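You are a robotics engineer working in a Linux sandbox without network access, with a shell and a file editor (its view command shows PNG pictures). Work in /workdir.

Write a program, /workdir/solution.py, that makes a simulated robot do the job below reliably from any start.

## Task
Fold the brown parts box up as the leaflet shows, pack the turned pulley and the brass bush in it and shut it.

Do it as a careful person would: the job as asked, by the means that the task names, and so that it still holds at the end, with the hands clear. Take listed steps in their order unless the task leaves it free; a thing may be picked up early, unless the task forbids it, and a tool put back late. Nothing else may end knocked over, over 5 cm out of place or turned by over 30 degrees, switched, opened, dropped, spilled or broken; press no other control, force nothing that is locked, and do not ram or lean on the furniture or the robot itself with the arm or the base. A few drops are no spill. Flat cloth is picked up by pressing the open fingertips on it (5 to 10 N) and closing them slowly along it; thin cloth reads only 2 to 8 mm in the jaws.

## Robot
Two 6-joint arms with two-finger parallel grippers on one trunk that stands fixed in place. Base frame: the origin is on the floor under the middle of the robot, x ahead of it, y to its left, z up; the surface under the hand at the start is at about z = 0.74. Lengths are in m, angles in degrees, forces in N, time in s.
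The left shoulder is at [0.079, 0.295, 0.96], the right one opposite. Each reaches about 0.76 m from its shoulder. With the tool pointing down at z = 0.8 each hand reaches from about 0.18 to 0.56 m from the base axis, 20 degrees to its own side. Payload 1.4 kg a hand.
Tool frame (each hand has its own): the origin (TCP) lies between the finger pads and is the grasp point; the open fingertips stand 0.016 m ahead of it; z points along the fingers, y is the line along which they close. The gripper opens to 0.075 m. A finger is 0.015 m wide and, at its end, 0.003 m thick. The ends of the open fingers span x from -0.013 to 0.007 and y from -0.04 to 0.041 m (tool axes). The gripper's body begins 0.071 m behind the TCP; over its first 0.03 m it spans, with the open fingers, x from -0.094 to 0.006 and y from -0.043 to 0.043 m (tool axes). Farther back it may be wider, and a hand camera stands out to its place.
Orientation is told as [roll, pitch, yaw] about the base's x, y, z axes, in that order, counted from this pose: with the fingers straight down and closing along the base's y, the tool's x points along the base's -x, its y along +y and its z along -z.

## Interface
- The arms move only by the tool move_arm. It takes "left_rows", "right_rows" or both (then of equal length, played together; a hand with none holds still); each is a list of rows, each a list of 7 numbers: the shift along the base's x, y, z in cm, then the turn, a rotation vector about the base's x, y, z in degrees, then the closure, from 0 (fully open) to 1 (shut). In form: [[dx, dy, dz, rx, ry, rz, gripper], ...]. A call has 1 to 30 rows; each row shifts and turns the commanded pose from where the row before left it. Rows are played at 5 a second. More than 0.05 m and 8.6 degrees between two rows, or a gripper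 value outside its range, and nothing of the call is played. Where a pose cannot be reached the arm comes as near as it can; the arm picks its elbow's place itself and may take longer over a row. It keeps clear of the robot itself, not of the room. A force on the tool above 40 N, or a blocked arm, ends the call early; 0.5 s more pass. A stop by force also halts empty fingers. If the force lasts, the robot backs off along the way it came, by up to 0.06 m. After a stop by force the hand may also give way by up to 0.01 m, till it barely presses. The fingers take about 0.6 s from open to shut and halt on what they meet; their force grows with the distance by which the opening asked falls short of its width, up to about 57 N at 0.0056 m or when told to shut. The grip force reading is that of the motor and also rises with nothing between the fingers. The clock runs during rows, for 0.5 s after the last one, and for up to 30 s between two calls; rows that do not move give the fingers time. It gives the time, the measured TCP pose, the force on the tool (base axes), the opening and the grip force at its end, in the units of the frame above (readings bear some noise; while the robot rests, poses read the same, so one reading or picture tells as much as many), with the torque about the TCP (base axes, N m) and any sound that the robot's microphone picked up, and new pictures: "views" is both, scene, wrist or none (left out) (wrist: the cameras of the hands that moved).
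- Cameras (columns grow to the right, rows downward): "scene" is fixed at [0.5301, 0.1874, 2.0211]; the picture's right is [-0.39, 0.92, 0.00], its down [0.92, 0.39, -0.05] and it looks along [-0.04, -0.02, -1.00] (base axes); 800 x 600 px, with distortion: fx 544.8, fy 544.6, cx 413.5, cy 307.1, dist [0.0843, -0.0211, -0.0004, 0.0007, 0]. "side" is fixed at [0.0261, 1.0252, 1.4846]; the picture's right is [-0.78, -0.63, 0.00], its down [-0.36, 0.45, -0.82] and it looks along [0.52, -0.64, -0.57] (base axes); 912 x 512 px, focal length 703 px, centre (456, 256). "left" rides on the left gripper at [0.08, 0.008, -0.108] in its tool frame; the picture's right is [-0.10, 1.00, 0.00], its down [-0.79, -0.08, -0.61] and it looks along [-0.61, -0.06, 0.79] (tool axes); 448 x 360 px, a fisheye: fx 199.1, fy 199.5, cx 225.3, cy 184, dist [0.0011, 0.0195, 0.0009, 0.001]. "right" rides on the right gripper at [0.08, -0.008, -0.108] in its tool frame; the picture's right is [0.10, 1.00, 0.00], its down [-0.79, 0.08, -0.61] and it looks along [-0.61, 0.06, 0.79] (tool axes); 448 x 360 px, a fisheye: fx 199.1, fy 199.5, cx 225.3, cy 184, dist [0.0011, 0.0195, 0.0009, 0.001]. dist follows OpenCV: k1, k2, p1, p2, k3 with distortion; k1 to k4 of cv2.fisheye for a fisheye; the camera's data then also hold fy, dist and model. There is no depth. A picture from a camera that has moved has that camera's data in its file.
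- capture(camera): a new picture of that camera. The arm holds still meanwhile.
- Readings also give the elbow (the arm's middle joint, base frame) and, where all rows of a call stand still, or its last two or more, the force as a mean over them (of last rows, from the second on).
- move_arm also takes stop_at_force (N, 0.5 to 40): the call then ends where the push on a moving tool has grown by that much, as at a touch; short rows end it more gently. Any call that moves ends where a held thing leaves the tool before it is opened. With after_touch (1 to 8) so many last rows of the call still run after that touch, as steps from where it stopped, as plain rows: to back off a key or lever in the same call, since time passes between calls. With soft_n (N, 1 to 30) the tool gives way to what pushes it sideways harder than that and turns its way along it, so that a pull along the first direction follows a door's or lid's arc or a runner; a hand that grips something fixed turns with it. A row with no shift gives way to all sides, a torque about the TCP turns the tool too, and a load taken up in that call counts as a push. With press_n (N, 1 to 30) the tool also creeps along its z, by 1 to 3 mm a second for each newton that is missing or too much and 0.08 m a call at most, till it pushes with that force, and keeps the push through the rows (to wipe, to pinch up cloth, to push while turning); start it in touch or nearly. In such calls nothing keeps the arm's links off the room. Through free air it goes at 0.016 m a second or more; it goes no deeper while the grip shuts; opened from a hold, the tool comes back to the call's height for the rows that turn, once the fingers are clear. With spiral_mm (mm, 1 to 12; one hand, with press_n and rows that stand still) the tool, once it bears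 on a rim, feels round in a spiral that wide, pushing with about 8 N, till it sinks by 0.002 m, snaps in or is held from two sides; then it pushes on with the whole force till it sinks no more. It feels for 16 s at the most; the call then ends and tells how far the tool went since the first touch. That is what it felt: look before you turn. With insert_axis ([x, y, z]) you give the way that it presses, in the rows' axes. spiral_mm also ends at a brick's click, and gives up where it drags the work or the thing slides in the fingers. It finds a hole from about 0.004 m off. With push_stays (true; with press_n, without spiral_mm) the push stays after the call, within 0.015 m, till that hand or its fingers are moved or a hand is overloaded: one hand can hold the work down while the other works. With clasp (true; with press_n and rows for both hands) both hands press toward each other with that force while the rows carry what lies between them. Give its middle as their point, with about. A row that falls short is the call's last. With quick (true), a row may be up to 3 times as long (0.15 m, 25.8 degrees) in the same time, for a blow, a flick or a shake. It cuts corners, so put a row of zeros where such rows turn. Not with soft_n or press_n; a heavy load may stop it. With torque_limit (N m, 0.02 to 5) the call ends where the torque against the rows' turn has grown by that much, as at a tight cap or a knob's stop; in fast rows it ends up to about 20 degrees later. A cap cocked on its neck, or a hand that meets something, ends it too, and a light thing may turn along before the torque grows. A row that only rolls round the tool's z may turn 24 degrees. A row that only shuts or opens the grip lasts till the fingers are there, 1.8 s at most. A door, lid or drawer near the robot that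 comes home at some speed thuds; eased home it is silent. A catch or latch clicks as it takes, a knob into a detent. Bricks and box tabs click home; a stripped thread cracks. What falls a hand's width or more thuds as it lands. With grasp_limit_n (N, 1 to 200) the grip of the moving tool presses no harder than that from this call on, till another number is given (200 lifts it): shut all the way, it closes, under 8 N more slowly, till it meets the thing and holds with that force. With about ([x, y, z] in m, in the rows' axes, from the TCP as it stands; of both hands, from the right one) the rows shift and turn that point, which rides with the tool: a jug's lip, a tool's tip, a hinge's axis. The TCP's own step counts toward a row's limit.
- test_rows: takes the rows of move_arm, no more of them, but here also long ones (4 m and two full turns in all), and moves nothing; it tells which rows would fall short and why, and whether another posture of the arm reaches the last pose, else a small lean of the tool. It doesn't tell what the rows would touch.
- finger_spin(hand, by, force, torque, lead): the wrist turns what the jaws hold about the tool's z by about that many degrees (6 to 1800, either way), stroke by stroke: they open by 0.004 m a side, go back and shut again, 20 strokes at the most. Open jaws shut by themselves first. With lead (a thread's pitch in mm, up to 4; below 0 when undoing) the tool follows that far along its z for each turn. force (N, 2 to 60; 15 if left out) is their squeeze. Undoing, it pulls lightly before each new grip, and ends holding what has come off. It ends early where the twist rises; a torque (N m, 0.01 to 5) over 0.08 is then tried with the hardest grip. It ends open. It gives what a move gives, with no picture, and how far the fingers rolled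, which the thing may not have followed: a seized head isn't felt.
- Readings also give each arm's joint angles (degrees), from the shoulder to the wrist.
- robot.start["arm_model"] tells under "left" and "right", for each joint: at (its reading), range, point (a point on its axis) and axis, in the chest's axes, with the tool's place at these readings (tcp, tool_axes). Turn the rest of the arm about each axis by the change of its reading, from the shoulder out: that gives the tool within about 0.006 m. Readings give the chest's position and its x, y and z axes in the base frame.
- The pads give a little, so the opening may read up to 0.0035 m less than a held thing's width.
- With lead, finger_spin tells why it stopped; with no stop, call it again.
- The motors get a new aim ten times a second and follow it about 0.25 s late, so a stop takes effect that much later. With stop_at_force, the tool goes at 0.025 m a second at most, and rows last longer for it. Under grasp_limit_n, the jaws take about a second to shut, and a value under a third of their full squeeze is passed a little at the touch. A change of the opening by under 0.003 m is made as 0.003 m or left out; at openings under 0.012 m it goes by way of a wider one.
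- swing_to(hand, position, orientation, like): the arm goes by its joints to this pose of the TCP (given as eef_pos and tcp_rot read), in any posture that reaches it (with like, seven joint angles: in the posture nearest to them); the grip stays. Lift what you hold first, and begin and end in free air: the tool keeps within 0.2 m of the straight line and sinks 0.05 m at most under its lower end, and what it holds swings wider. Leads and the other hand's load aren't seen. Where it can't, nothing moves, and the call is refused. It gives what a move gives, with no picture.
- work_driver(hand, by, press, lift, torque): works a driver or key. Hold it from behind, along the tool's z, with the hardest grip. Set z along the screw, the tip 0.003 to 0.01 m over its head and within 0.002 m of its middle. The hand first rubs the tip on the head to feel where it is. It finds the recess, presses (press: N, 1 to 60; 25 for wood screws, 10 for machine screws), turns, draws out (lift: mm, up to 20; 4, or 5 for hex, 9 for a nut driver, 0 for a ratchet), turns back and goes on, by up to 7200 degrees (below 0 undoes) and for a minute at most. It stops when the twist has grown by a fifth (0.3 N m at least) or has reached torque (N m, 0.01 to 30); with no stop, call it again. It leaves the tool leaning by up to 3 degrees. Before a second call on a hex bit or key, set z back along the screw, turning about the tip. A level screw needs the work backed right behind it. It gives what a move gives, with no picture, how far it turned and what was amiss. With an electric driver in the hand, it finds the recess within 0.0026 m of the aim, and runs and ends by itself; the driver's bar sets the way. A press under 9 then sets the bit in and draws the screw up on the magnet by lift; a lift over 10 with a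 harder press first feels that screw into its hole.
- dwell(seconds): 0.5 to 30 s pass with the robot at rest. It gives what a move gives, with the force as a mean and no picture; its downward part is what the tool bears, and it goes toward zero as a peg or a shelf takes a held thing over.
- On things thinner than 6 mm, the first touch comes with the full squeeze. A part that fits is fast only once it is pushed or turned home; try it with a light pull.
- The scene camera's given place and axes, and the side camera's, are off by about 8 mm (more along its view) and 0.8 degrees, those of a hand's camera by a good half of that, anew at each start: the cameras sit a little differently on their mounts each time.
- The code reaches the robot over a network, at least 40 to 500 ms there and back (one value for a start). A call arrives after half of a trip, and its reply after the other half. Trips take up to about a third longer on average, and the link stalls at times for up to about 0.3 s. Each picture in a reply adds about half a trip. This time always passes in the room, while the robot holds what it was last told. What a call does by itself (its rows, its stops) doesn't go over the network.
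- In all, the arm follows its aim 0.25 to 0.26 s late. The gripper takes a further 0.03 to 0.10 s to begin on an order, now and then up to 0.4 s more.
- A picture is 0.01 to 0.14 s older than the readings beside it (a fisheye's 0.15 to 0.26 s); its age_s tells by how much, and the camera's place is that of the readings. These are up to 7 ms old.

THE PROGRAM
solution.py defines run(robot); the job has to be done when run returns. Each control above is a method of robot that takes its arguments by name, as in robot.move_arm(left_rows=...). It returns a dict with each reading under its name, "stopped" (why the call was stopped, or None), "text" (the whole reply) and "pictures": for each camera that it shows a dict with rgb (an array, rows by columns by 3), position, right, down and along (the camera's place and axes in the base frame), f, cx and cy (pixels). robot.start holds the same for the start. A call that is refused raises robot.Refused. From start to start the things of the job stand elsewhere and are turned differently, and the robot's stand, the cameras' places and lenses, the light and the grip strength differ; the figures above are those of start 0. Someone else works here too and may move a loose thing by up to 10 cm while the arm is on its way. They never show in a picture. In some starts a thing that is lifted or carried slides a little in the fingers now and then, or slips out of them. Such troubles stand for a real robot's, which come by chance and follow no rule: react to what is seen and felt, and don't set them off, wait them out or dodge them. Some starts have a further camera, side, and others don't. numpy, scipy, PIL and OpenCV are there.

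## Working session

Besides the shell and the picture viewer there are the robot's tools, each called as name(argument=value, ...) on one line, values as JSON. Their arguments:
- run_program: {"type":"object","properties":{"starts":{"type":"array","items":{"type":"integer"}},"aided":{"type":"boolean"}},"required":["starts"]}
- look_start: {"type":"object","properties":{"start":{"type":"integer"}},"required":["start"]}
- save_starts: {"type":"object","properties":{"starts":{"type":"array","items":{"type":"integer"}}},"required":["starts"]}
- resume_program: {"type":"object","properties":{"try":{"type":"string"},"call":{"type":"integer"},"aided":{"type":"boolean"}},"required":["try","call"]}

Start 0 reads:
time: 0.0
left_eef_pos: [0.3293, 0.2202, 0.9898]
left_tcp_rot: [0.3, -0.3, -0.3]
left_contact_force: [-0.9, 0.1, 0.2]
left_wrist_torque: [0.0, 0.03, 0.01]
left_opening: 0.0752
left_finger_force: 0.1
left_joint angles: [14.5, 11.0, 0.0, 90.2, 78.5, 90.4, 14.2]
left_elbow: [0.1281, 0.2819, 1.219]
right_eef_pos: [0.2874, -0.418, 0.99]
right_tcp_rot: [-0.2, 1.3, -0.4]
right_contact_force: [-0.3, -0.2, -0.2]
right_wrist_torque: [0.02, 0.02, 0.01]
right_opening: 0.0752
right_finger_force: 0.0
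right_joint angles: [-23.1, 6.2, 0.0, 95.9, 78.9, 90.7, -22.7]
right_elbow: [0.1049, -0.3189, 1.2221]
chest position: [-0.0, -0.0, 0.9598]
chest axes: [[1.0, 0.0, 0.0], [0.0, 1.0, 0.0], [0.0, 0.0, 1.0]]
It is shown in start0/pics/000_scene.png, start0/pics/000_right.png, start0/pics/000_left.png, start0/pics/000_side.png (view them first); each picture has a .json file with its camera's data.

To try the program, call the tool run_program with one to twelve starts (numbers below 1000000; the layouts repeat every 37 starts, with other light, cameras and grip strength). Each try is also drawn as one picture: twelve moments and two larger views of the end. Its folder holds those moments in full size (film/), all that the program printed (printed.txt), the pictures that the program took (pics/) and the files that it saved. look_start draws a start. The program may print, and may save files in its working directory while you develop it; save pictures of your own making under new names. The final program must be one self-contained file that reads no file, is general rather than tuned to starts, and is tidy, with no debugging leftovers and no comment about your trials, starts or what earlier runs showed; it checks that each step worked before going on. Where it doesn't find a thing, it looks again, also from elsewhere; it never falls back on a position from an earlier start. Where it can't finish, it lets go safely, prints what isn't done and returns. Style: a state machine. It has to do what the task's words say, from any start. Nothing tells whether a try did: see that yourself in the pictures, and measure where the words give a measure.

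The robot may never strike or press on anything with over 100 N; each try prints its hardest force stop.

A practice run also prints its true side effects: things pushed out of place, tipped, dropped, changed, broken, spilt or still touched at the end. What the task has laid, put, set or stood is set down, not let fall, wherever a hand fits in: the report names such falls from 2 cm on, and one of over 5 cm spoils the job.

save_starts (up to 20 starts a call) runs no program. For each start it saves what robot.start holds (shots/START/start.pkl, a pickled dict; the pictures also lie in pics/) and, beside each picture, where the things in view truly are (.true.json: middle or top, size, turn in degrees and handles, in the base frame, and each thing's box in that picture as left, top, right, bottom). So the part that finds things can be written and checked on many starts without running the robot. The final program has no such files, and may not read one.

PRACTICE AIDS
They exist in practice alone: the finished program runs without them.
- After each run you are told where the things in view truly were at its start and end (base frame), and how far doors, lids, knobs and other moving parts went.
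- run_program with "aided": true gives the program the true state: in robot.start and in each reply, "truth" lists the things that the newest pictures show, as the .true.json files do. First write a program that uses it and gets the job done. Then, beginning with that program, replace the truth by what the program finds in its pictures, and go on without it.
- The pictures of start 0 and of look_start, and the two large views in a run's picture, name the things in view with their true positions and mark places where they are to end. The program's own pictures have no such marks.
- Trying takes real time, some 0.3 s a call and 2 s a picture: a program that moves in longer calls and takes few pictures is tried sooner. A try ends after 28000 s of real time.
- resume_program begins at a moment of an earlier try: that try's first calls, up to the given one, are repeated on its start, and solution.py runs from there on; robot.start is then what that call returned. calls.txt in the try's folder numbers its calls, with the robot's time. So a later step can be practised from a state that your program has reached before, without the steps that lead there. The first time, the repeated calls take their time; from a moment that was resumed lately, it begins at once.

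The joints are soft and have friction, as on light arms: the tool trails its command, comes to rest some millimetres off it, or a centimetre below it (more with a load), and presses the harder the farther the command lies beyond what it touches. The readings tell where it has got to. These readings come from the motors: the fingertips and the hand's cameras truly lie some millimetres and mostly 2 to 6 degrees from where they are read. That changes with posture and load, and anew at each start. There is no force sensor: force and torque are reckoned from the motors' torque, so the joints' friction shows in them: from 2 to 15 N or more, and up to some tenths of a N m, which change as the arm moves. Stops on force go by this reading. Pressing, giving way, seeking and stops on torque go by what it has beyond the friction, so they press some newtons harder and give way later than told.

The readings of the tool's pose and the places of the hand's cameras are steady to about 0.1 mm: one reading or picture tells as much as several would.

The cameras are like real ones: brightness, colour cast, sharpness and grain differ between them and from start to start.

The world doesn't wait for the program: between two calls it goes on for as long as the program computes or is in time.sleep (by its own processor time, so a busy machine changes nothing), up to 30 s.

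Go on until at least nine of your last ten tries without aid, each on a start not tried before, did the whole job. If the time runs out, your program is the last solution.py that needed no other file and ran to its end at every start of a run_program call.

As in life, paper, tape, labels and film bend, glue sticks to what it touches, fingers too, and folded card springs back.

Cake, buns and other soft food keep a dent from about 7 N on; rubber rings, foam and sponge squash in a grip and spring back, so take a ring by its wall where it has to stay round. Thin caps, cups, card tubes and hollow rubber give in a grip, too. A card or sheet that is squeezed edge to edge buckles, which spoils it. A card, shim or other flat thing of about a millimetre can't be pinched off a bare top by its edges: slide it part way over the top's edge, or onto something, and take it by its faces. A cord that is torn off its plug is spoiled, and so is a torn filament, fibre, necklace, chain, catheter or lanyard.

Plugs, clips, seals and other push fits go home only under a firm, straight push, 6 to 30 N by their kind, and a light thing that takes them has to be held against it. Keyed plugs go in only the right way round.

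```bash
cd /workdir; ls -laR . | head -60; nproc; free -g; python3 -V; python3 -c "import cv2, scipy, numpy; print(cv2.__version__, scipy.__version__, numpy.__version__)"; pip list 2>/dev/null
```

```text
.:
total 16
drwxr-xr-x  4 agent agent 4096 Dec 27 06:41 .
drwxr-xr-x 22 root  root  4096 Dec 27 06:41 ..
drwxr-xr-x  2 agent agent 4096 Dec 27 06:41 pics
drwxr-xr-x  3 agent agent 4096 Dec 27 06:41 start0

./pics:
total 8
drwxr-xr-x 2 agent agent 4096 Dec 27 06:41 .
drwxr-xr-x 4 agent agent 4096 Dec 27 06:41 ..

./start0:
total 12
drwxr-xr-x 3 agent agent 4096 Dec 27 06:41 .
drwxr-xr-x 4 agent agent 4096 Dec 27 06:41 ..
drwxr-xr-x 2 agent agent 4096 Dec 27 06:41 pics

./start0/pics:
total 1756
drwxr-xr-x 2 agent agent   4096 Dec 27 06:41 .
drwxr-xr-x 3 agent agent   4096 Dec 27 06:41 ..
-rw-r--r-- 1 agent agent    272 Jan  1  1970 000_left.json
-rw-r--r-- 1 agent agent 216131 Jan  1  1970 000_left.png
-rw-r--r-- 1 agent agent    273 Jan  1  1970 000_right.json
-rw-r--r-- 1 agent agent 220315 Jan  1  1970 000_right.png
-rw-r--r-- 1 agent agent    276 Jan  1  1970 000_scene.json
-rw-r--r-- 1 agent agent 646572 Jan  1  1970 000_scene.png
-rw-r--r-- 1 agent agent    199 Jan  1  1970 000_side.json
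-rw-r--r-- 1 agent agent 686476 Jan  1  1970 000_side.png
2
               total        used        free      shared  buff/cache   available
Mem:               3           0           3           0           0           3
Swap:              0           0           0
Python 3.13.15
4.12.0 1.16.1 2.3.5
```

View /workdir/start0/pics/000_scene.png

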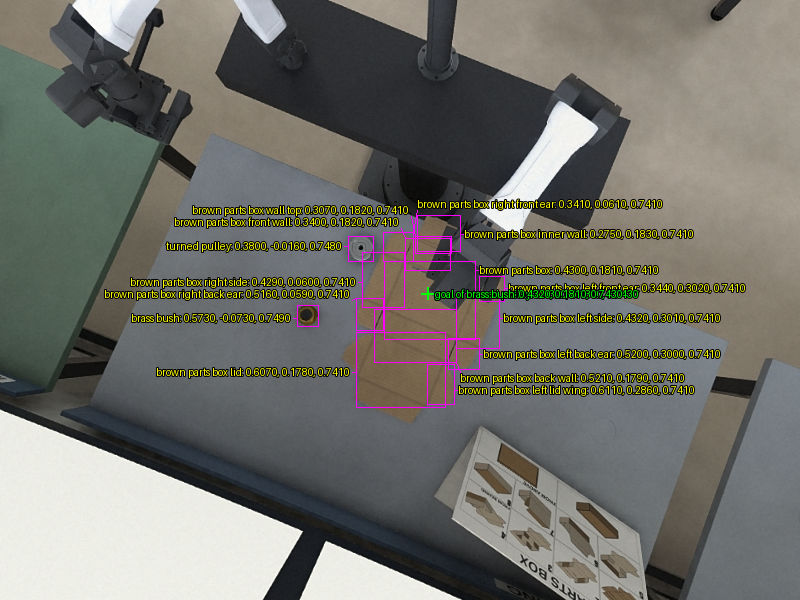

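View /workdir/start0/pics/000_side.png

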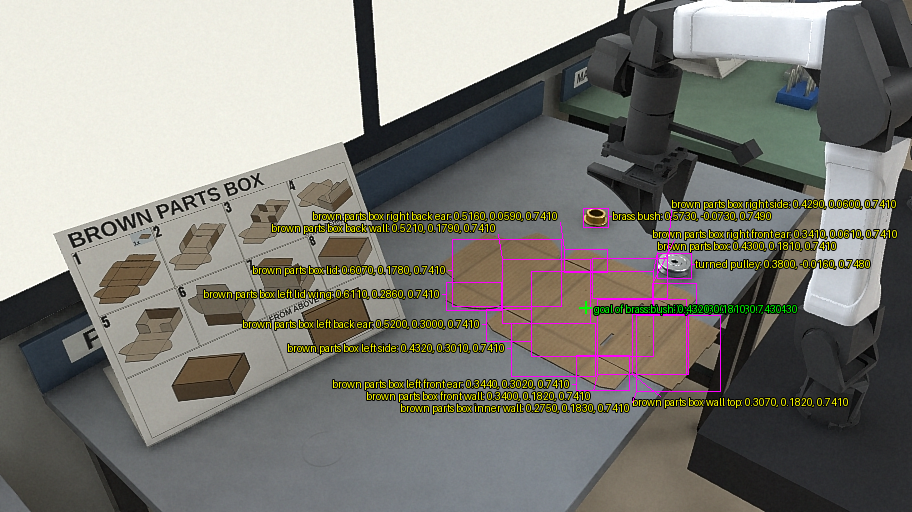

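View /workdir/start0/pics/000_left.png

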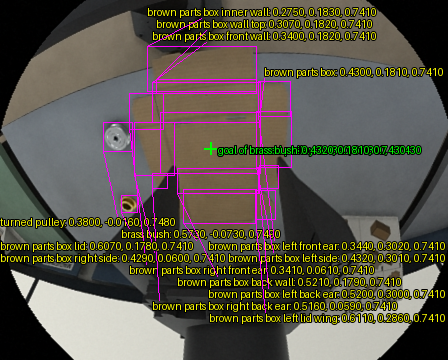

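View /workdir/start0/pics/000_right.png

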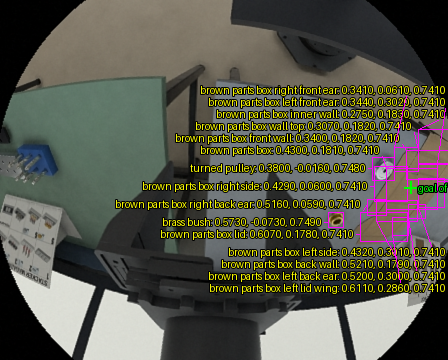

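save_starts(starts=[0,1,2,3,4,5,6,7,8,9,10,11,12,13,14,15,16,17,18,19])

```text
shots/0: start.pkl, pics/000_scene.true.json, pics/000_right.true.json, pics/000_left.true.json, pics/000_side.true.json
shots/1: start.pkl, pics/000_scene.true.json, pics/000_right.true.json, pics/000_left.true.json, pics/000_side.true.json
shots/2: start.pkl, pics/000_scene.true.json, pics/000_right.true.json, pics/000_left.true.json, pics/000_side.true.json
shots/3: start.pkl, pics/000_scene.true.json, pics/000_right.true.json, pics/000_left.true.json, pics/000_side.true.json
shots/4: start.pkl, pics/000_scene.true.json, pics/000_right.true.json, pics/000_left.true.json, pics/000_side.true.json
shots/5: start.pkl, pics/000_scene.true.json, pics/000_right.true.json, pics/000_left.true.json, pics/000_side.true.json
shots/6: start.pkl, pics/000_scene.true.json, pics/000_right.true.json, pics/000_left.true.json, pics/000_side.true.json
shots/7: start.pkl, pics/000_scene.true.json, pics/000_right.true.json, pics/000_left.true.json, pics/000_side.true.json
shots/8: start.pkl, pics/000_scene.true.json, pics/000_right.true.json, pics/000_left.true.json, pics/000_side.true.json
shots/9: start.pkl, pics/000_scene.true.json, pics/000_right.true.json, pics/000_left.true.json, pics/000_side.true.json
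shots/10: start.pkl, pics/000_scene.true.json, pics/000_right.true.json, pics/000_left.true.json, pics/000_side.true.json
shots/11: start.pkl, pics/000_scene.true.json, pics/000_right.true.json, pics/000_left.true.json, pics/000_side.true.json
shots/12: start.pkl, pics/000_scene.true.json, pics/000_right.true.json, pics/000_left.true.json, pics/000_side.true.json
shots/13: start.pkl, pics/000_scene.true.json, pics/000_right.true.json, pics/000_left.true.json, pics/000_side.true.json
shots/14: start.pkl, pics/000_scene.true.json, pics/000_right.true.json, pics/000_left.true.json, pics/000_side.true.json
shots/15: start.pkl, pics/000_scene.true.json, pics/000_right.true.json, pics/000_left.true.json, pics/000_side.true.json
shots/16: start.pkl, pics/000_scene.true.json, pics/000_right.true.json, pics/000_left.true.json, pics/000_side.true.json
shots/17: start.pkl, pics/000_scene.true.json, pics/000_right.true.json, pics/000_left.true.json, pics/000_side.true.json
shots/18: start.pkl, pics/000_scene.true.json, pics/000_right.true.json, pics/000_left.true.json, pics/000_side.true.json
shots/19: start.pkl, pics/000_scene.true.json, pics/000_right.true.json, pics/000_left.true.json, pics/000_side.true.json
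```

```bash
cd /workdir; cat start0/pics/*.json; ls -R shots | head -40
```

```text
{"position": [0.2495, 0.2283, 1.0971], "right": [0.1038, 0.9946, 0.0035], "down": [0.7835, -0.0838, 0.6156], "along": [0.6126, -0.0611, -0.788], "f": 199.1, "cx": 225.3, "cy": 184.0, "fy": 199.5, "dist": [0.0011, 0.0195, 0.0009, 0.001], "model": "fisheye", "age_s": 0.224}{"position": [0.2093, -0.425, 1.0991], "right": [-0.0904, 0.9959, -0.0042], "down": [0.8017, 0.0753, 0.5929], "along": [0.5908, 0.0502, -0.8053], "f": 199.1, "cx": 225.3, "cy": 184.0, "fy": 199.5, "dist": [0.0011, 0.0195, 0.0009, 0.001], "model": "fisheye", "age_s": 0.169}{"position": [0.5301, 0.1874, 2.0211], "right": [-0.3867, 0.9222, 0.0], "down": [0.9211, 0.3863, -0.0477], "along": [-0.044, -0.0184, -0.9989], "f": 544.8, "cx": 413.5, "cy": 307.1, "fy": 544.6, "dist": [0.0843, -0.0211, -0.0004, 0.0007, 0], "model": "radial", "age_s": 0.049}{"position": [0.0261, 1.0252, 1.4846], "right": [-0.7776, -0.6287, 0.0], "down": [-0.3602, 0.4455, -0.8196], "along": [0.5153, -0.6373, -0.5729], "f": 703.4, "cx": 456.0, "cy": 256.0, "age_s": 0.051}shots:
0
1
10
11
12
13
14
15
16
17
18
19
2
3
4
5
6
7
8
9

shots/0:
pics
start.pkl

shots/0/pics:
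000_left.json
000_left.png
000_left.true.json
000_right.json
000_right.png
000_right.true.json
000_scene.json
000_scene.png
000_scene.true.json
000_side.json
000_side.png
000_side.true.json
```

```bash
cd /workdir; python3 -c "
import json
d=json.load(open('shots/0/pics/000_scene.true.json'))
for t in d if isinstance(d,list) else d.items(): print(t)
import pickle
s=pickle.load(open('shots/0/start.pkl','rb'))
for k,v in s.items():
    if k=='pictures': print(k,{c:{kk:(vv.shape if kk=='rgb' else vv) for kk,vv in p.items()} for c,p in v.items()})
    else: print(k,v)
"
```

```text
('time_s', 0.0)
('things', [{'name': 'brown parts box', 'centre': [0.43, 0.181, 0.741], 'size': [0.183, 0.123, 0.003], 'yaw': -91.0, 'tilt': 0, 'foot_top_z': [0.74, 0.743], 'box': [384, 261, 475, 339]}, {'name': 'turned pulley', 'centre': [0.38, -0.016, 0.748], 'size': [0.056, 0.056, 0.017], 'yaw': 135.0, 'tilt': 0, 'foot_top_z': [0.74, 0.757], 'box': [348, 236, 373, 261]}, {'name': 'brown parts box inside', 'top': [0.432, 0.181, 0.743], 'size': [0.156, 0.086], 'yaw': -91.0}, {'name': 'brass bush', 'centre': [0.573, -0.073, 0.749], 'size': [0.048, 0.048, 0.018], 'yaw': -154.0, 'tilt': 0, 'foot_top_z': [0.74, 0.758], 'box': [297, 305, 318, 326]}, {'name': 'brown parts box front wall', 'centre': [0.34, 0.182, 0.741], 'moves': 'turns', 'axis': [0.01, 1.0, 0.0], 'pivot': [0.369, 0.181, 0.741], 'now': -0.0, 'shut_open': [90.0, 0.0], 'box': [405, 238, 450, 270]}, {'name': 'brown parts box wall top', 'centre': [0.307, 0.182, 0.741], 'moves': 'turns', 'axis': [0.01, 1.0, 0.0], 'pivot': [0.311, 0.182, 0.741], 'now': -0.0, 'shut_open': [90.0, 0.0], 'box': [415, 236, 451, 253]}, {'name': 'brown parts box inner wall', 'centre': [0.275, 0.183, 0.741], 'handles': [[0.255, 0.183, 0.741]], 'moves': 'turns', 'axis':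 [0.01, 1.0, 0.0], 'pivot': [0.304, 0.182, 0.741], 'now': -0.0, 'shut_open': [90.0, 0.0], 'box': [417, 215, 460, 251]}, {'name': 'brown parts box left front ear', 'centre': [0.344, 0.302, 0.741], 'handles': [[0.322, 0.291, 0.741]], 'moves': 'turns', 'axis': [0.01, 1.0, 0.0], 'pivot': [0.374, 0.303, 0.741], 'now': -0.0, 'shut_open': [90.0, 0.0], 'box': [479, 276, 504, 301]}, {'name': 'brown parts box left side', 'centre': [0.432, 0.301, 0.741], 'moves': 'turns', 'axis': [1.0, -0.01, 0.0], 'pivot': [0.432, 0.272, 0.741], 'now': -0.0, 'shut_open': [90.0, 0.0], 'box': [456, 293, 499, 348]}, {'name': 'brown parts box right front ear', 'centre': [0.341, 0.061, 0.741], 'handles': [[0.319, 0.066, 0.741]], 'moves': 'turns', 'axis': [0.01, 1.0, 0.0], 'pivot': [0.37, 0.06, 0.741], 'now': -0.0, 'shut_open': [90.0, 0.0], 'box': [383, 232, 413, 261]}, {'name': 'brown parts box right side', 'centre': [0.429, 0.06, 0.741], 'moves': 'turns', 'axis': [-1.0, 0.01, 0.0], 'pivot': [0.429, 0.089, 0.741], 'now': -0.0, 'shut_open': [90.0, 0.0], 'box': [362, 252, 404, 307]}, {'name': 'brown parts box back wall', 'centre': [0.521, 0.179, 0.741], 'moves': 'turns', 'axis': [-0.01, -1.0, 0.0], 'pivot': [0.492, 0.18, 0.741], 'now': -0.0, 'shut_open': [90.0, 0.0], 'box': [374, 309, 456, 362]}, {'name': 'brown parts box left back ear', 'centre': [0.52, 0.3, 0.741], 'handles': [[0.542, 0.288, 0.741]], 'moves': 'turns', 'axis': [-0.01, -1.0, 0.0], 'pivot': [0.49, 0.301, 0.741], 'now': 0.0, 'shut_open': [90.0, 0.0], 'box': [448, 338, 479, 369]}, {'name': 'brown parts box right back ear', 'centre': [0.516, 0.059, 0.741], 'handles': [[0.539, 0.063, 0.741]], 'moves': 'turns', 'axis': [-0.01, -1.0, 0.0], 'pivot': [0.487, 0.059, 0.741], 'now': 0.0, 'shut_open': [90.0, 0.0], 'box': [356, 298, 383, 330]}, {'name':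 'brown parts box lid', 'centre': [0.607, 0.178, 0.741], 'moves': 'turns', 'axis': [-0.01, -1.0, 0.0], 'pivot': [0.55, 0.179, 0.741], 'now': -0.0, 'shut_open': [90.0, 0.0], 'box': [356, 332, 445, 407]}, {'name': 'brown parts box left lid wing', 'centre': [0.611, 0.286, 0.741], 'handles': [[0.626, 0.307, 0.741]], 'moves': 'turns', 'axis': [1.0, -0.01, 0.0], 'pivot': [0.608, 0.265, 0.741], 'now': 0.0, 'shut_open': [90.0, 0.0], 'box': [427, 364, 454, 404]}])
stopped None
text time: 0.0
left_eef_pos: [0.3293, 0.2202, 0.9898]
left_tcp_rot: [0.3, -0.3, -0.3]
left_contact_force: [-0.9, 0.1, 0.2]
left_wrist_torque: [0.0, 0.03, 0.01]
left_opening: 0.0752
left_finger_force: 0.1
left_joint angles: [14.5, 11.0, 0.0, 90.2, 78.5, 90.4, 14.2]
left_elbow: [0.1281, 0.2819, 1.219]
right_eef_pos: [0.2874, -0.418, 0.99]
right_tcp_rot: [-0.2, 1.3, -0.4]
right_contact_force: [-0.3, -0.2, -0.2]
right_wrist_torque: [0.02, 0.02, 0.01]
right_opening: 0.0752
right_finger_force: 0.0
right_joint angles: [-23.1, 6.2, 0.0, 95.9, 78.9, 90.7, -22.7]
right_elbow: [0.1049, -0.3189, 1.2221]
chest position: [-0.0, -0.0, 0.9598]
chest axes: [[1.0, 0.0, 0.0], [0.0, 1.0, 0.0], [0.0, 0.0, 1.0]]
time 0.0
left_eef_pos [0.3293, 0.2202, 0.9898]
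left_tcp_rot [0.3, -0.3, -0.3]
left_contact_force [-0.9, 0.1, 0.2]
left_wrist_torque [0.0, 0.03, 0.01]
left_opening 0.0752
left_finger_force 0.1
left_joint angles [14.5, 11.0, 0.0, 90.2, 78.5, 90.4, 14.2]
left_elbow [0.1281, 0.2819, 1.219]
right_eef_pos [0.2874, -0.418, 0.99]
right_tcp_rot [-0.2, 1.3, -0.4]
right_contact_force [-0.3, -0.2, -0.2]
right_wrist_torque [0.02, 0.02, 0.01]
right_opening 0.0752
right_finger_force 0.0
right_joint angles [-23.1, 6.2, 0.0, 95.9, 78.9, 90.7, -22.7]
right_elbow [0.1049, -0.3189, 1.2221]
chest position [-0.0, -0.0, 0.9598]
chest axes [[1.0, 0.0, 0.0], [0.0, 1.0, 0.0], [0.0, 0.0, 1.0]]
pictures {'scene': {'position': array([0.5301, 0.1874, 2.0211]), 'right': array([-0.3867,  0.9222,  0.    ]), 'down': array([ 0.9211,  0.3863, -0.0477]), 'along': array([-0.044 , -0.0184, -0.9989]), 'f': 544.8, 'cx': 413.5, 'cy': 307.1, 'fy': 544.6, 'dist': array([ 0.0843, -0.0211, -0.0004,  0.0007,  0.    ]), 'model': 'radial', 'age_s': 0.049, 'rgb': (600, 800, 3)}, 'right': {'position': array([ 0.2093, -0.425 ,  1.0991]), 'right': array([-0.0904,  0.9959, -0.0042]), 'down': array([0.8017, 0.0753, 0.5929]), 'along': array([ 0.5908,  0.0502, -0.8053]), 'f': 199.1, 'cx': 225.3, 'cy': 184.0, 'fy': 199.5, 'dist': array([0.0011, 0.0195, 0.0009, 0.001 ]), 'model': 'fisheye', 'age_s': 0.169, 'rgb': (360, 448, 3)}, 'left': {'position': array([0.2495, 0.2283, 1.0971]), 'right': array([0.1038, 0.9946, 0.0035]), 'down': array([ 0.7835, -0.0838,  0.6156]), 'along': array([ 0.6126, -0.0611, -0.788 ]), 'f': 199.1, 'cx': 225.3, 'cy': 184.0, 'fy': 199.5, 'dist': array([0.0011, 0.0195, 0.0009, 0.001 ]), 'model': 'fisheye', 'age_s': 0.224, 'rgb': (360, 448, 3)}, 'side': {'position': array([0.0261, 1.0252, 1.4846]), 'right': array([-0.7776, -0.6287,  0.    ]), 'down': array([-0.3602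,  0.4455, -0.8196]), 'along': array([ 0.5153, -0.6373, -0.5729]), 'f': 703.4, 'cx': 456.0, 'cy': 256.0, 'age_s': 0.051, 'rgb': (512, 912, 3)}}
arm_model {'left': {'at': [14.51, 11.03, 0.0, 90.22, 78.53, 90.38, 14.18], 'range': [[-148.0, 173.0], [-88.0, 118.0], [0.0, 0.0], [2.0, 175.0], [-88.0, 88.0], [2.0, 178.0], [-118.0, 118.0]], 'point': [[0.06, 0.3, -0.0409], [0.0794, 0.295, 0.0], [0.0794, 0.295, 0.0], [0.1283, 0.2823, 0.2591], [0.3722, 0.2192, 0.2702], [0.4107, 0.2092, 0.1963], [0.3727, 0.2193, 0.1609]], 'axis': [[0.0, 0.0, -1.0], [0.2506, 0.9681, 0.0], [0.0, 0.0, 0.0], [0.2506, 0.9681, 0.0], [0.2506, 0.9681, 0.0], [0.9681, -0.2506, 0.0038], [-0.0054, -0.0055, 1.0]], 'slides': [False, False, False, False, False, False, False], 'tcp': [0.3294, 0.2203, 0.0297], 'tool_axes': [[-1.0, 0.0057, -0.0054], [0.0057, 1.0, 0.0055], [0.0054, 0.0055, -1.0]]}, 'right': {'at': [-23.13, 6.25, 0.0, 95.94, 78.93, 90.73, -22.74], 'range': [[-148.0, 173.0], [-88.0, 118.0], [0.0, 0.0], [2.0, 175.0], [-88.0, 88.0], [2.0, 178.0], [-118.0, 118.0]], 'point': [[0.06, -0.3, -0.0409], [0.0784, -0.3078, 0.0], [0.0784, -0.3078, 0.0], [0.1048, -0.3191, 0.2624], [0.3367, -0.4182, 0.2694], [0.3717, -0.4331, 0.1946], [0.3345, -0.4178, 0.1601]], 'axis': [[0.0, 0.0, 1.0], [0.3928, 0.9196, 0.0], [0.0, 0.0, 0.0], [0.3928, 0.9196, 0.0], [0.3928, 0.9196, 0.0], [-0.9194, 0.3928, 0.0195], [-0.023, -0.0041, -0.9997]], 'slides': [False, False, False, False, False, False, False], 'tcp': [0.2875, -0.418, 0.0301], 'tool_axes': [[-0.9997, 0.0067, 0.0229], [0.0067, 1.0, -0.0042], [-0.023, -0.0041, -0.9997]]}}
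```

View /workdir/shots/0/pics/000_side.png

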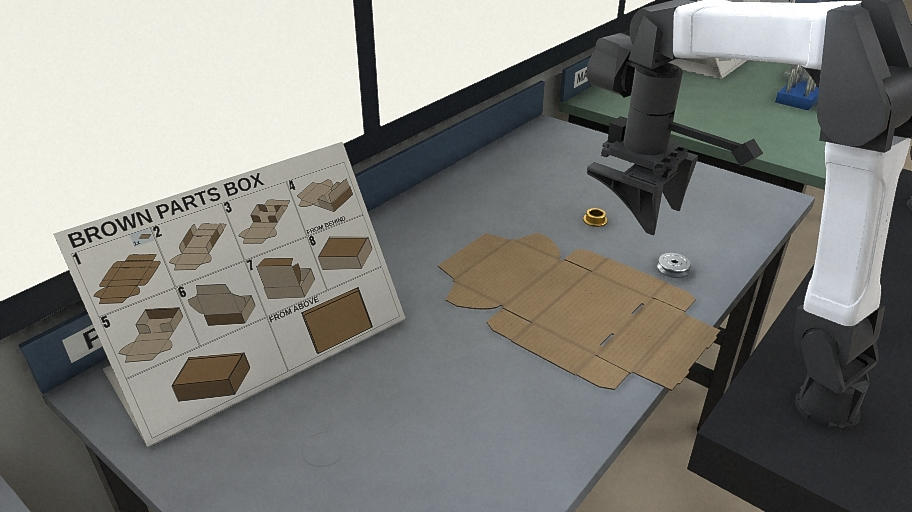

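View /workdir/shots/0/pics/000_scene.png

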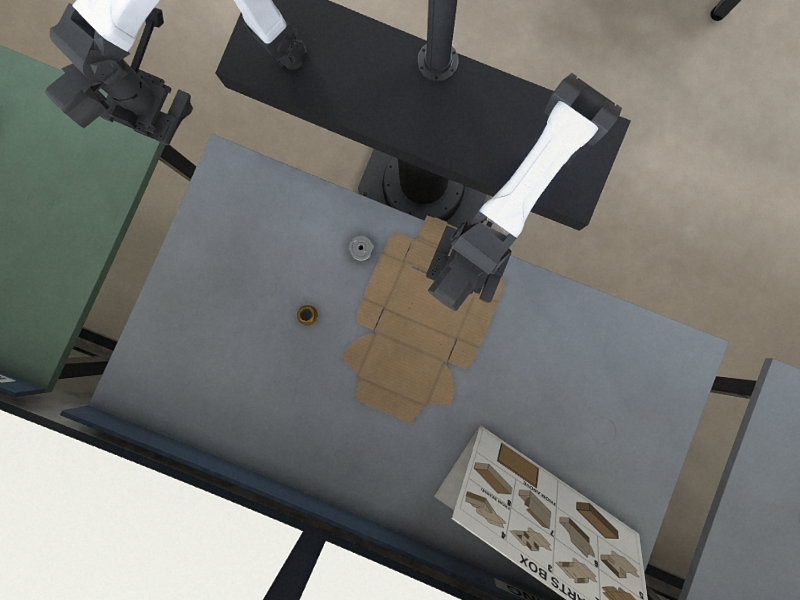

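save_starts(starts=[20,21,22,23,24,25,26,27,28,29,30,31,32,33,34,35,36,37,38,39])

```text
shots/20: start.pkl, pics/000_scene.true.json, pics/000_right.true.json, pics/000_left.true.json, pics/000_side.true.json
shots/21: start.pkl, pics/000_scene.true.json, pics/000_right.true.json, pics/000_left.true.json, pics/000_side.true.json
shots/22: start.pkl, pics/000_scene.true.json, pics/000_right.true.json, pics/000_left.true.json, pics/000_side.true.json
shots/23: start.pkl, pics/000_scene.true.json, pics/000_right.true.json, pics/000_left.true.json, pics/000_side.true.json
shots/24: start.pkl, pics/000_scene.true.json, pics/000_right.true.json, pics/000_left.true.json, pics/000_side.true.json
shots/25: start.pkl, pics/000_scene.true.json, pics/000_right.true.json, pics/000_left.true.json, pics/000_side.true.json
shots/26: start.pkl, pics/000_scene.true.json, pics/000_right.true.json, pics/000_left.true.json, pics/000_side.true.json
shots/27: start.pkl, pics/000_scene.true.json, pics/000_right.true.json, pics/000_left.true.json, pics/000_side.true.json
shots/28: start.pkl, pics/000_scene.true.json, pics/000_right.true.json, pics/000_left.true.json, pics/000_side.true.json
shots/29: start.pkl, pics/000_scene.true.json, pics/000_right.true.json, pics/000_left.true.json, pics/000_side.true.json
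shots/30: start.pkl, pics/000_scene.true.json, pics/000_right.true.json, pics/000_left.true.json, pics/000_side.true.json
shots/31: start.pkl, pics/000_scene.true.json, pics/000_right.true.json, pics/000_left.true.json, pics/000_side.true.json
shots/32: start.pkl, pics/000_scene.true.json, pics/000_right.true.json, pics/000_left.true.json, pics/000_side.true.json
shots/33: start.pkl, pics/000_scene.true.json, pics/000_right.true.json, pics/000_left.true.json, pics/000_side.true.json
shots/34: start.pkl, pics/000_scene.true.json, pics/000_right.true.json, pics/000_left.true.json, pics/000_side.true.json
shots/35: start.pkl, pics/000_scene.true.json, pics/000_right.true.json, pics/000_left.true.json, pics/000_side.true.json
shots/36: start.pkl, pics/000_scene.true.json, pics/000_right.true.json, pics/000_left.true.json, pics/000_side.true.json
shots/37: start.pkl, pics/000_scene.true.json, pics/000_right.true.json, pics/000_left.true.json, pics/000_side.true.json
shots/38: start.pkl, pics/000_scene.true.json, pics/000_right.true.json, pics/000_left.true.json, pics/000_side.true.json
shots/39: start.pkl, pics/000_scene.true.json, pics/000_right.true.json, pics/000_left.true.json, pics/000_side.true.json
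```

```bash
cd /workdir; mkdir -p w; python3 -c "
import cv2, numpy as np
im=cv2.imread('shots/0/pics/000_side.png')
src=np.float32([[55,234],[343,142],[405,319],[148,445]])
dst=np.float32([[0,0],[1400,0],[1400,1000],[0,1000]])
H=cv2.getPerspectiveTransform(src,dst)
cv2.imwrite('w/leaf0.png',cv2.warpPerspective(im,H,(1400,1000),flags=cv2.INTER_CUBIC))
cv2.imwrite('w/blank0.png',cv2.resize(im[190:410,420:740],None,fx=4,fy=4,interpolation=cv2.INTER_CUBIC))
for k in range(4):
    ims=[cv2.resize(cv2.imread(f'shots/{i}/pics/000_scene.png'),(500,375),interpolation=cv2.INTER_AREA) for i in range(k*10,k*10+10)]
    for j,i in enumerate(ims): cv2.putText(i,str(k*10+j),(5,25),0,0.9,(0,0,255),2)
    ims+= [np.zeros_like(ims[0])]*2
    cv2.imwrite(f'w/scenes{k}.png',np.vstack([np.hstack(ims[r*4:r*4+4]) for r in range(3)]))
import json,pickle
for i in range(40):
    d=json.load(open(f'shots/{i}/pics/000_scene.true.json'))
    T={t['name']:t for t in d['things']}
    s=pickle.load(open(f'shots/{i}/start.pkl','rb'))
    print(i,[ (n,t['centre'],t['size'],t['yaw']) for n,t in T.items() if 'size' in t and 'centre' in t], s['left_eef_pos'],s['right_eef_pos'],list(s['pictures']))
"
```

```text
0 [('brown parts box', [0.43, 0.181, 0.741], [0.183, 0.123, 0.003], -91.0), ('turned pulley', [0.38, -0.016, 0.748], [0.056, 0.056, 0.017], 135.0), ('brass bush', [0.573, -0.073, 0.749], [0.048, 0.048, 0.018], -154.0)] [0.3293, 0.2202, 0.9898] [0.2874, -0.418, 0.99] ['scene', 'right', 'left', 'side']
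1 [('brown parts box', [0.419, 0.079, 0.741], [0.183, 0.123, 0.003], -121.0), ('turned pulley', [0.302, -0.2, 0.748], [0.056, 0.056, 0.017], 146.0), ('brass bush', [0.331, -0.103, 0.749], [0.048, 0.048, 0.018], 164.0)] [0.3184, 0.1078, 0.9741] [0.3051, -0.1317, 1.0031] ['scene', 'right', 'left', 'side']
2 [('brown parts box', [0.345, 0.261, 0.741], [0.183, 0.123, 0.003], 23.0), ('turned pulley', [0.274, -0.133, 0.748], [0.056, 0.056, 0.017], -126.0), ('brass bush', [0.373, 0.022, 0.749], [0.048, 0.048, 0.018], 128.0)] [0.2718, 0.2899, 1.0202] [0.2709, 0.008, 0.9522] ['scene', 'right', 'left', 'side']
3 [('brown parts box', [0.392, 0.066, 0.741], [0.183, 0.123, 0.003], -69.0), ('turned pulley', [0.317, -0.143, 0.748], [0.056, 0.056, 0.017], -82.0), ('brass bush', [0.52, -0.128, 0.749], [0.048, 0.048, 0.018], -174.0)] [0.3063, 0.1354, 0.9523] [0.3386, -0.2004, 0.9514] ['scene', 'right', 'left', 'side']
4 [('brown parts box', [0.409, 0.167, 0.741], [0.183, 0.123, 0.003], -130.0), ('turned pulley', [0.367, -0.119, 0.748], [0.056, 0.056, 0.017], -57.0), ('brass bush', [0.269, -0.033, 0.749], [0.048, 0.048, 0.018], -6.0)] [0.3694, 0.2227, 0.9512] [0.3111, -0.1168, 0.9516] ['scene', 'right', 'left', 'side']
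5 [('brown parts box', [0.424, 0.133, 0.741], [0.183, 0.123, 0.003], -138.0), ('turned pulley', [0.353, -0.094, 0.748], [0.056, 0.056, 0.017], -40.0), ('brass bush', [0.314, -0.29, 0.749], [0.048, 0.048, 0.018], -77.0), ('leaflet', [0.626, 0.488, 0.873], [0.42, 0.193, 0.265], -104.0)] [0.3427, 0.5025, 0.9521] [0.3766, -0.2292, 0.9518] ['scene', 'right', 'left', 'side']
6 [('brown parts box', [0.427, 0.02, 0.741], [0.183, 0.123, 0.003], -116.0), ('turned pulley', [0.374, -0.161, 0.748], [0.056, 0.056, 0.017], -159.0), ('brass bush', [0.284, -0.16, 0.749], [0.048, 0.048, 0.018], -81.0)] [0.3191, 0.1032, 0.9523] [0.3492, -0.182, 0.9523] ['scene', 'right', 'left', 'side']
7 [('brown parts box', [0.441, 0.125, 0.741], [0.183, 0.123, 0.003], -125.0), ('turned pulley', [0.348, -0.205, 0.748], [0.056, 0.056, 0.017], -179.0), ('brass bush', [0.485, -0.154, 0.749], [0.048, 0.048, 0.018], -35.0)] [0.3574, 0.1705, 0.9514] [0.2521, -0.475, 0.9781] ['scene', 'right', 'left', 'side']
8 [('brown parts box', [0.451, 0.142, 0.741], [0.183, 0.123, 0.003], -121.0), ('turned pulley', [0.265, -0.18, 0.748], [0.056, 0.056, 0.017], -165.0), ('brass bush', [0.368, -0.083, 0.749], [0.048, 0.048, 0.018], -101.0)] [0.2949, 0.1554, 0.9967] [0.3054, -0.1312, 0.9854] ['scene', 'right', 'left', 'side']
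9 [('brown parts box', [0.305, 0.063, 0.741], [0.183, 0.123, 0.003], -118.0), ('turned pulley', [0.337, -0.215, 0.748], [0.056, 0.056, 0.017], 130.0), ('brass bush', [0.198, -0.162, 0.749], [0.048, 0.048, 0.018], 167.0)] [0.3204, 0.0882, 0.9522] [0.3556, -0.1707, 0.9519] ['scene', 'right', 'left', 'side']
10 [('brown parts box', [0.341, 0.069, 0.741], [0.183, 0.123, 0.003], -101.0), ('turned pulley', [0.417, -0.137, 0.748], [0.056, 0.056, 0.017], 157.0), ('brass bush', [0.46, -0.23, 0.749], [0.048, 0.048, 0.018], 157.0)] [0.3177, 0.1106, 0.9858] [0.3601, -0.1595, 0.9527] ['scene', 'right', 'left', 'side']
11 [('brown parts box', [0.454, 0.127, 0.741], [0.183, 0.123, 0.003], -170.0), ('turned pulley', [0.592, -0.205, 0.748], [0.056, 0.056, 0.017], 77.0), ('brass bush', [0.383, -0.175, 0.749], [0.048, 0.048, 0.018], -36.0)] [0.3137, 0.106, 0.9524] [0.3341, -0.2086, 0.9905] ['scene', 'right', 'left', 'side']
12 [('brown parts box', [0.457, 0.135, 0.741], [0.183, 0.123, 0.003], -114.0), ('turned pulley', [0.329, -0.044, 0.748], [0.056, 0.056, 0.017], 120.0), ('brass bush', [0.44, -0.135, 0.749], [0.048, 0.048, 0.018], 174.0)] [0.2434, 0.4819, 0.9824] [0.3455, -0.4903, 0.9533] ['scene', 'right', 'left', 'side']
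13 [('brown parts box', [0.301, 0.071, 0.741], [0.183, 0.123, 0.003], -72.0), ('turned pulley', [0.217, -0.124, 0.748], [0.056, 0.056, 0.017], -10.0), ('brass bush', [0.335, -0.186, 0.749], [0.048, 0.048, 0.018], -178.0)] [0.2679, 0.0472, 0.9534] [0.3424, -0.196, 0.9514] ['scene', 'right', 'left', 'side']
14 [('brown parts box', [0.275, 0.247, 0.741], [0.183, 0.123, 0.003], -31.0), ('turned pulley', [0.331, -0.037, 0.748], [0.056, 0.056, 0.017], -54.0), ('brass bush', [0.403, 0.058, 0.749], [0.048, 0.048, 0.018], -99.0)] [0.2292, 0.3201, 0.9752] [0.3139, -0.3583, 0.9481] ['scene', 'right', 'left', 'side']
15 [('brown parts box', [0.368, 0.219, 0.741], [0.183, 0.123, 0.003], -152.0), ('turned pulley', [0.362, -0.155, 0.748], [0.056, 0.056, 0.017], 141.0), ('brass bush', [0.475, -0.172, 0.749], [0.048, 0.048, 0.018], -18.0)] [0.3226, 0.2266, 0.9985] [0.2876, -0.4262, 0.998] ['scene', 'right', 'left', 'side']
16 [('brown parts box', [0.441, 0.134, 0.741], [0.183, 0.123, 0.003], -162.0), ('turned pulley', [0.385, -0.191, 0.748], [0.056, 0.056, 0.017], 11.0), ('brass bush', [0.486, -0.216, 0.749], [0.048, 0.048, 0.018], 137.0)] [0.2624, 0.461, 0.9925] [0.2616, -0.4634, 0.9946] ['scene', 'right', 'left', 'side']
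17 [('brown parts box', [0.434, 0.06, 0.741], [0.183, 0.123, 0.003], -83.0), ('turned pulley', [0.326, -0.145, 0.748], [0.056, 0.056, 0.017], 96.0), ('brass bush', [0.472, -0.188, 0.749], [0.048, 0.048, 0.018], -28.0), ('leaflet', [0.652, 0.522, 0.873], [0.42, 0.193, 0.265], -108.0)] [0.3405, 0.5023, 0.9517] [0.358, -0.1642, 0.9523] ['scene', 'right', 'left', 'side']
18 [('brown parts box', [0.385, 0.255, 0.741], [0.183, 0.123, 0.003], -164.0), ('turned pulley', [0.253, -0.077, 0.748], [0.056, 0.056, 0.017], 53.0), ('brass bush', [0.377, -0.155, 0.749], [0.048, 0.048, 0.018], -50.0)] [0.2791, 0.2818, 1.0186] [0.2695, -0.0233, 0.9526] ['scene', 'right', 'left', 'side']
19 [('brown parts box', [0.298, 0.168, 0.741], [0.183, 0.123, 0.003], -112.0), ('turned pulley', [0.277, -0.172, 0.748], [0.056, 0.056, 0.017], 87.0), ('brass bush', [0.293, -0.033, 0.749], [0.048, 0.048, 0.018], -104.0)] [0.3211, 0.2298, 0.9512] [0.2698, -0.031, 0.9527] ['scene', 'right', 'left', 'side']
20 [('brown parts box', [0.438, 0.103, 0.741], [0.183, 0.123, 0.003], -78.0), ('turned pulley', [0.287, -0.131, 0.748], [0.056, 0.056, 0.017], -157.0), ('brass bush', [0.555, -0.19, 0.749], [0.048, 0.048, 0.018], -3.0)] [0.2634, 0.46, 1.0083] [0.3234, -0.5241, 0.9531] ['scene', 'right', 'left', 'side']
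21 [('brown parts box', [0.474, 0.291, 0.741], [0.183, 0.123, 0.003], -133.0), ('turned pulley', [0.282, 0.094, 0.748], [0.056, 0.056, 0.017], -57.0), ('brass bush', [0.407, -0.105, 0.749], [0.048, 0.048, 0.018], 90.0)] [0.2649, 0.2955, 0.9936] [0.3073, -0.3749, 0.9475] ['scene', 'right', 'left', 'side']
22 [('brown parts box', [0.51, 0.127, 0.741], [0.183, 0.123, 0.003], 21.0), ('turned pulley', [0.388, -0.257, 0.748], [0.056, 0.056, 0.017], 71.0), ('brass bush', [0.432, -0.122, 0.749], [0.048, 0.048, 0.018], -120.0)] [0.2945, 0.1546, 1.0245] [0.3143, -0.1126, 0.9523] ['scene', 'right', 'left', 'side']
23 [('brown parts box', [0.489, 0.135, 0.741], [0.183, 0.123, 0.003], -160.0), ('turned pulley', [0.27, -0.162, 0.748], [0.056, 0.056, 0.017], 169.0), ('brass bush', [0.367, -0.254, 0.749], [0.048, 0.048, 0.018], -71.0)] [0.3553, 0.1755, 0.9522] [0.3731, -0.205, 0.9525] ['scene', 'right', 'left', 'side']
24 [('brown parts box', [0.299, 0.181, 0.741], [0.183, 0.123, 0.003], -106.0), ('turned pulley', [0.186, -0.029, 0.748], [0.056, 0.056, 0.017], 41.0), ('brass bush', [0.392, -0.062, 0.749], [0.048, 0.048, 0.018], -30.0)] [0.3191, 0.235, 1.0083] [0.2923, -0.4107, 0.9799] ['scene', 'right', 'left', 'side']
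25 [('brown parts box', [0.471, 0.198, 0.741], [0.183, 0.123, 0.003], -85.0), ('turned pulley', [0.283, 0.055, 0.748], [0.056, 0.056, 0.017], 76.0), ('brass bush', [0.397, -0.066, 0.749], [0.048, 0.048, 0.018], 19.0)] [0.279, 0.1834, 1.0049] [0.2974, -0.4023, 0.9475] ['scene', 'right', 'left', 'side']
26 [('brown parts box', [0.443, 0.202, 0.741], [0.183, 0.123, 0.003], -175.0), ('turned pulley', [0.343, -0.065, 0.748], [0.056, 0.056, 0.017], 167.0), ('brass bush', [0.54, -0.121, 0.749], [0.048, 0.048, 0.018], -74.0)] [0.3383, 0.2036, 0.9515] [0.3485, -0.4868, 0.9517] ['scene', 'right', 'left', 'side']
27 [('brown parts box', [0.274, 0.163, 0.741], [0.183, 0.123, 0.003], -95.0), ('turned pulley', [0.409, -0.234, 0.748], [0.056, 0.056, 0.017], 80.0), ('brass bush', [0.38, -0.061, 0.749], [0.048, 0.048, 0.018], 108.0)] [0.3328, 0.2133, 0.9899] [0.2614, -0.0726, 1.0132] ['scene', 'right', 'left', 'side']
28 [('brown parts box', [0.474, 0.204, 0.741], [0.183, 0.123, 0.003], 49.0), ('turned pulley', [0.29, -0.09, 0.748], [0.056, 0.056, 0.017], -42.0), ('brass bush', [0.258, 0.099, 0.749], [0.048, 0.048, 0.018], 29.0)] [0.3456, 0.3352, 0.9515] [0.2715, -0.007, 0.9526] ['scene', 'right', 'left', 'side']
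29 [('brown parts box', [0.38, -0.04, 0.741], [0.183, 0.123, 0.003], -109.0), ('turned pulley', [0.439, -0.313, 0.748], [0.056, 0.056, 0.017], -30.0), ('brass bush', [0.318, -0.257, 0.749], [0.048, 0.048, 0.018], 129.0), ('leaflet', [0.524, 0.401, 0.873], [0.42, 0.193, 0.265], -104.0)] [0.3089, 0.3706, 0.9493] [0.343, -0.2988, 0.9889] ['scene', 'right', 'left', 'side']
30 [('brown parts box', [0.464, 0.066, 0.741], [0.183, 0.123, 0.003], 56.0), ('turned pulley', [0.321, -0.117, 0.748], [0.056, 0.056, 0.017], -62.0), ('brass bush', [0.229, -0.04, 0.749], [0.048, 0.048, 0.018], -2.0)] [0.3587, 0.1667, 0.9528] [0.3553, -0.1691, 0.9523] ['scene', 'right', 'left', 'side']
31 [('brown parts box', [0.417, 0.142, 0.741], [0.183, 0.123, 0.003], 76.0), ('turned pulley', [0.574, -0.065, 0.748], [0.056, 0.056, 0.017], 175.0), ('brass bush', [0.435, -0.119, 0.749], [0.048, 0.048, 0.018], 172.0)] [0.3057, 0.1365, 0.9845] [0.3461, -0.4911, 0.951] ['scene', 'right', 'left', 'side']
32 [('brown parts box', [0.348, 0.081, 0.741], [0.183, 0.123, 0.003], -154.0), ('turned pulley', [0.266, -0.115, 0.748], [0.056, 0.056, 0.017], 175.0), ('brass bush', [0.244, -0.22, 0.749], [0.048, 0.048, 0.018], -104.0)] [0.3073, 0.1348, 0.9978] [0.2888, -0.1656, 0.9974] ['scene', 'right', 'left', 'side']
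33 [('brown parts box', [0.395, 0.28, 0.741], [0.183, 0.123, 0.003], -104.0), ('turned pulley', [0.448, -0.017, 0.748], [0.056, 0.056, 0.017], 142.0), ('brass bush', [0.287, 0.011, 0.749], [0.048, 0.048, 0.018], -122.0)] [0.2705, 0.2899, 0.9789] [0.3044, -0.3834, 0.9485] ['scene', 'right', 'left', 'side']
34 [('brown parts box', [0.468, 0.214, 0.741], [0.183, 0.123, 0.003], 114.0), ('turned pulley', [0.583, -0.033, 0.748], [0.056, 0.056, 0.017], -139.0), ('brass bush', [0.368, -0.065, 0.749], [0.048, 0.048, 0.018], -128.0)] [0.3784, 0.2418, 0.9517] [0.2935, -0.4138, 0.9515] ['scene', 'right', 'left', 'side']
35 [('brown parts box', [0.384, 0.216, 0.741], [0.183, 0.123, 0.003], 42.0), ('turned pulley', [0.222, -0.009, 0.748], [0.056, 0.056, 0.017], -163.0), ('brass bush', [0.395, -0.088, 0.749], [0.048, 0.048, 0.018], -38.0)] [0.3335, 0.2578, 0.9516] [0.3802, -0.4342, 0.9514] ['scene', 'right', 'left', 'side']
36 [('brown parts box', [0.387, 0.068, 0.741], [0.183, 0.123, 0.003], 68.0), ('turned pulley', [0.42, -0.154, 0.748], [0.056, 0.056, 0.017], -41.0), ('brass bush', [0.281, -0.181, 0.749], [0.048, 0.048, 0.018], -39.0)] [0.3042, 0.143, 1.0055] [0.3331, -0.2113, 0.9825] ['scene', 'right', 'left', 'side']
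37 [('brown parts box', [0.43, 0.181, 0.741], [0.183, 0.123, 0.003], -91.0), ('turned pulley', [0.38, -0.016, 0.748], [0.056, 0.056, 0.017], 135.0), ('brass bush', [0.573, -0.073, 0.749], [0.048, 0.048, 0.018], -154.0)] [0.3308, 0.2178, 0.9513] [0.2904, -0.4204, 0.9505] ['scene', 'right', 'left', 'side']
38 [('brown parts box', [0.42, 0.079, 0.741], [0.183, 0.123, 0.003], -121.0), ('turned pulley', [0.302, -0.2, 0.748], [0.056, 0.056, 0.017], 146.0), ('brass bush', [0.331, -0.103, 0.749], [0.048, 0.048, 0.018], 164.0), ('leaflet', [0.646, 0.473, 0.873], [0.42, 0.193, 0.265], -85.0)] [0.2688, 0.4551, 1.0122] [0.3532, -0.1731, 0.9518] ['scene', 'right', 'left', 'side']
39 [('brown parts box', [0.345, 0.261, 0.741], [0.183, 0.123, 0.003], 23.0), ('turned pulley', [0.274, -0.133, 0.748], [0.056, 0.056, 0.017], -126.0), ('brass bush', [0.373, 0.022, 0.749], [0.048, 0.048, 0.018], 128.0)] [0.2729, 0.2888, 0.9501] [0.3074, -0.3752, 0.9487] ['scene', 'right', 'left', 'side']
```

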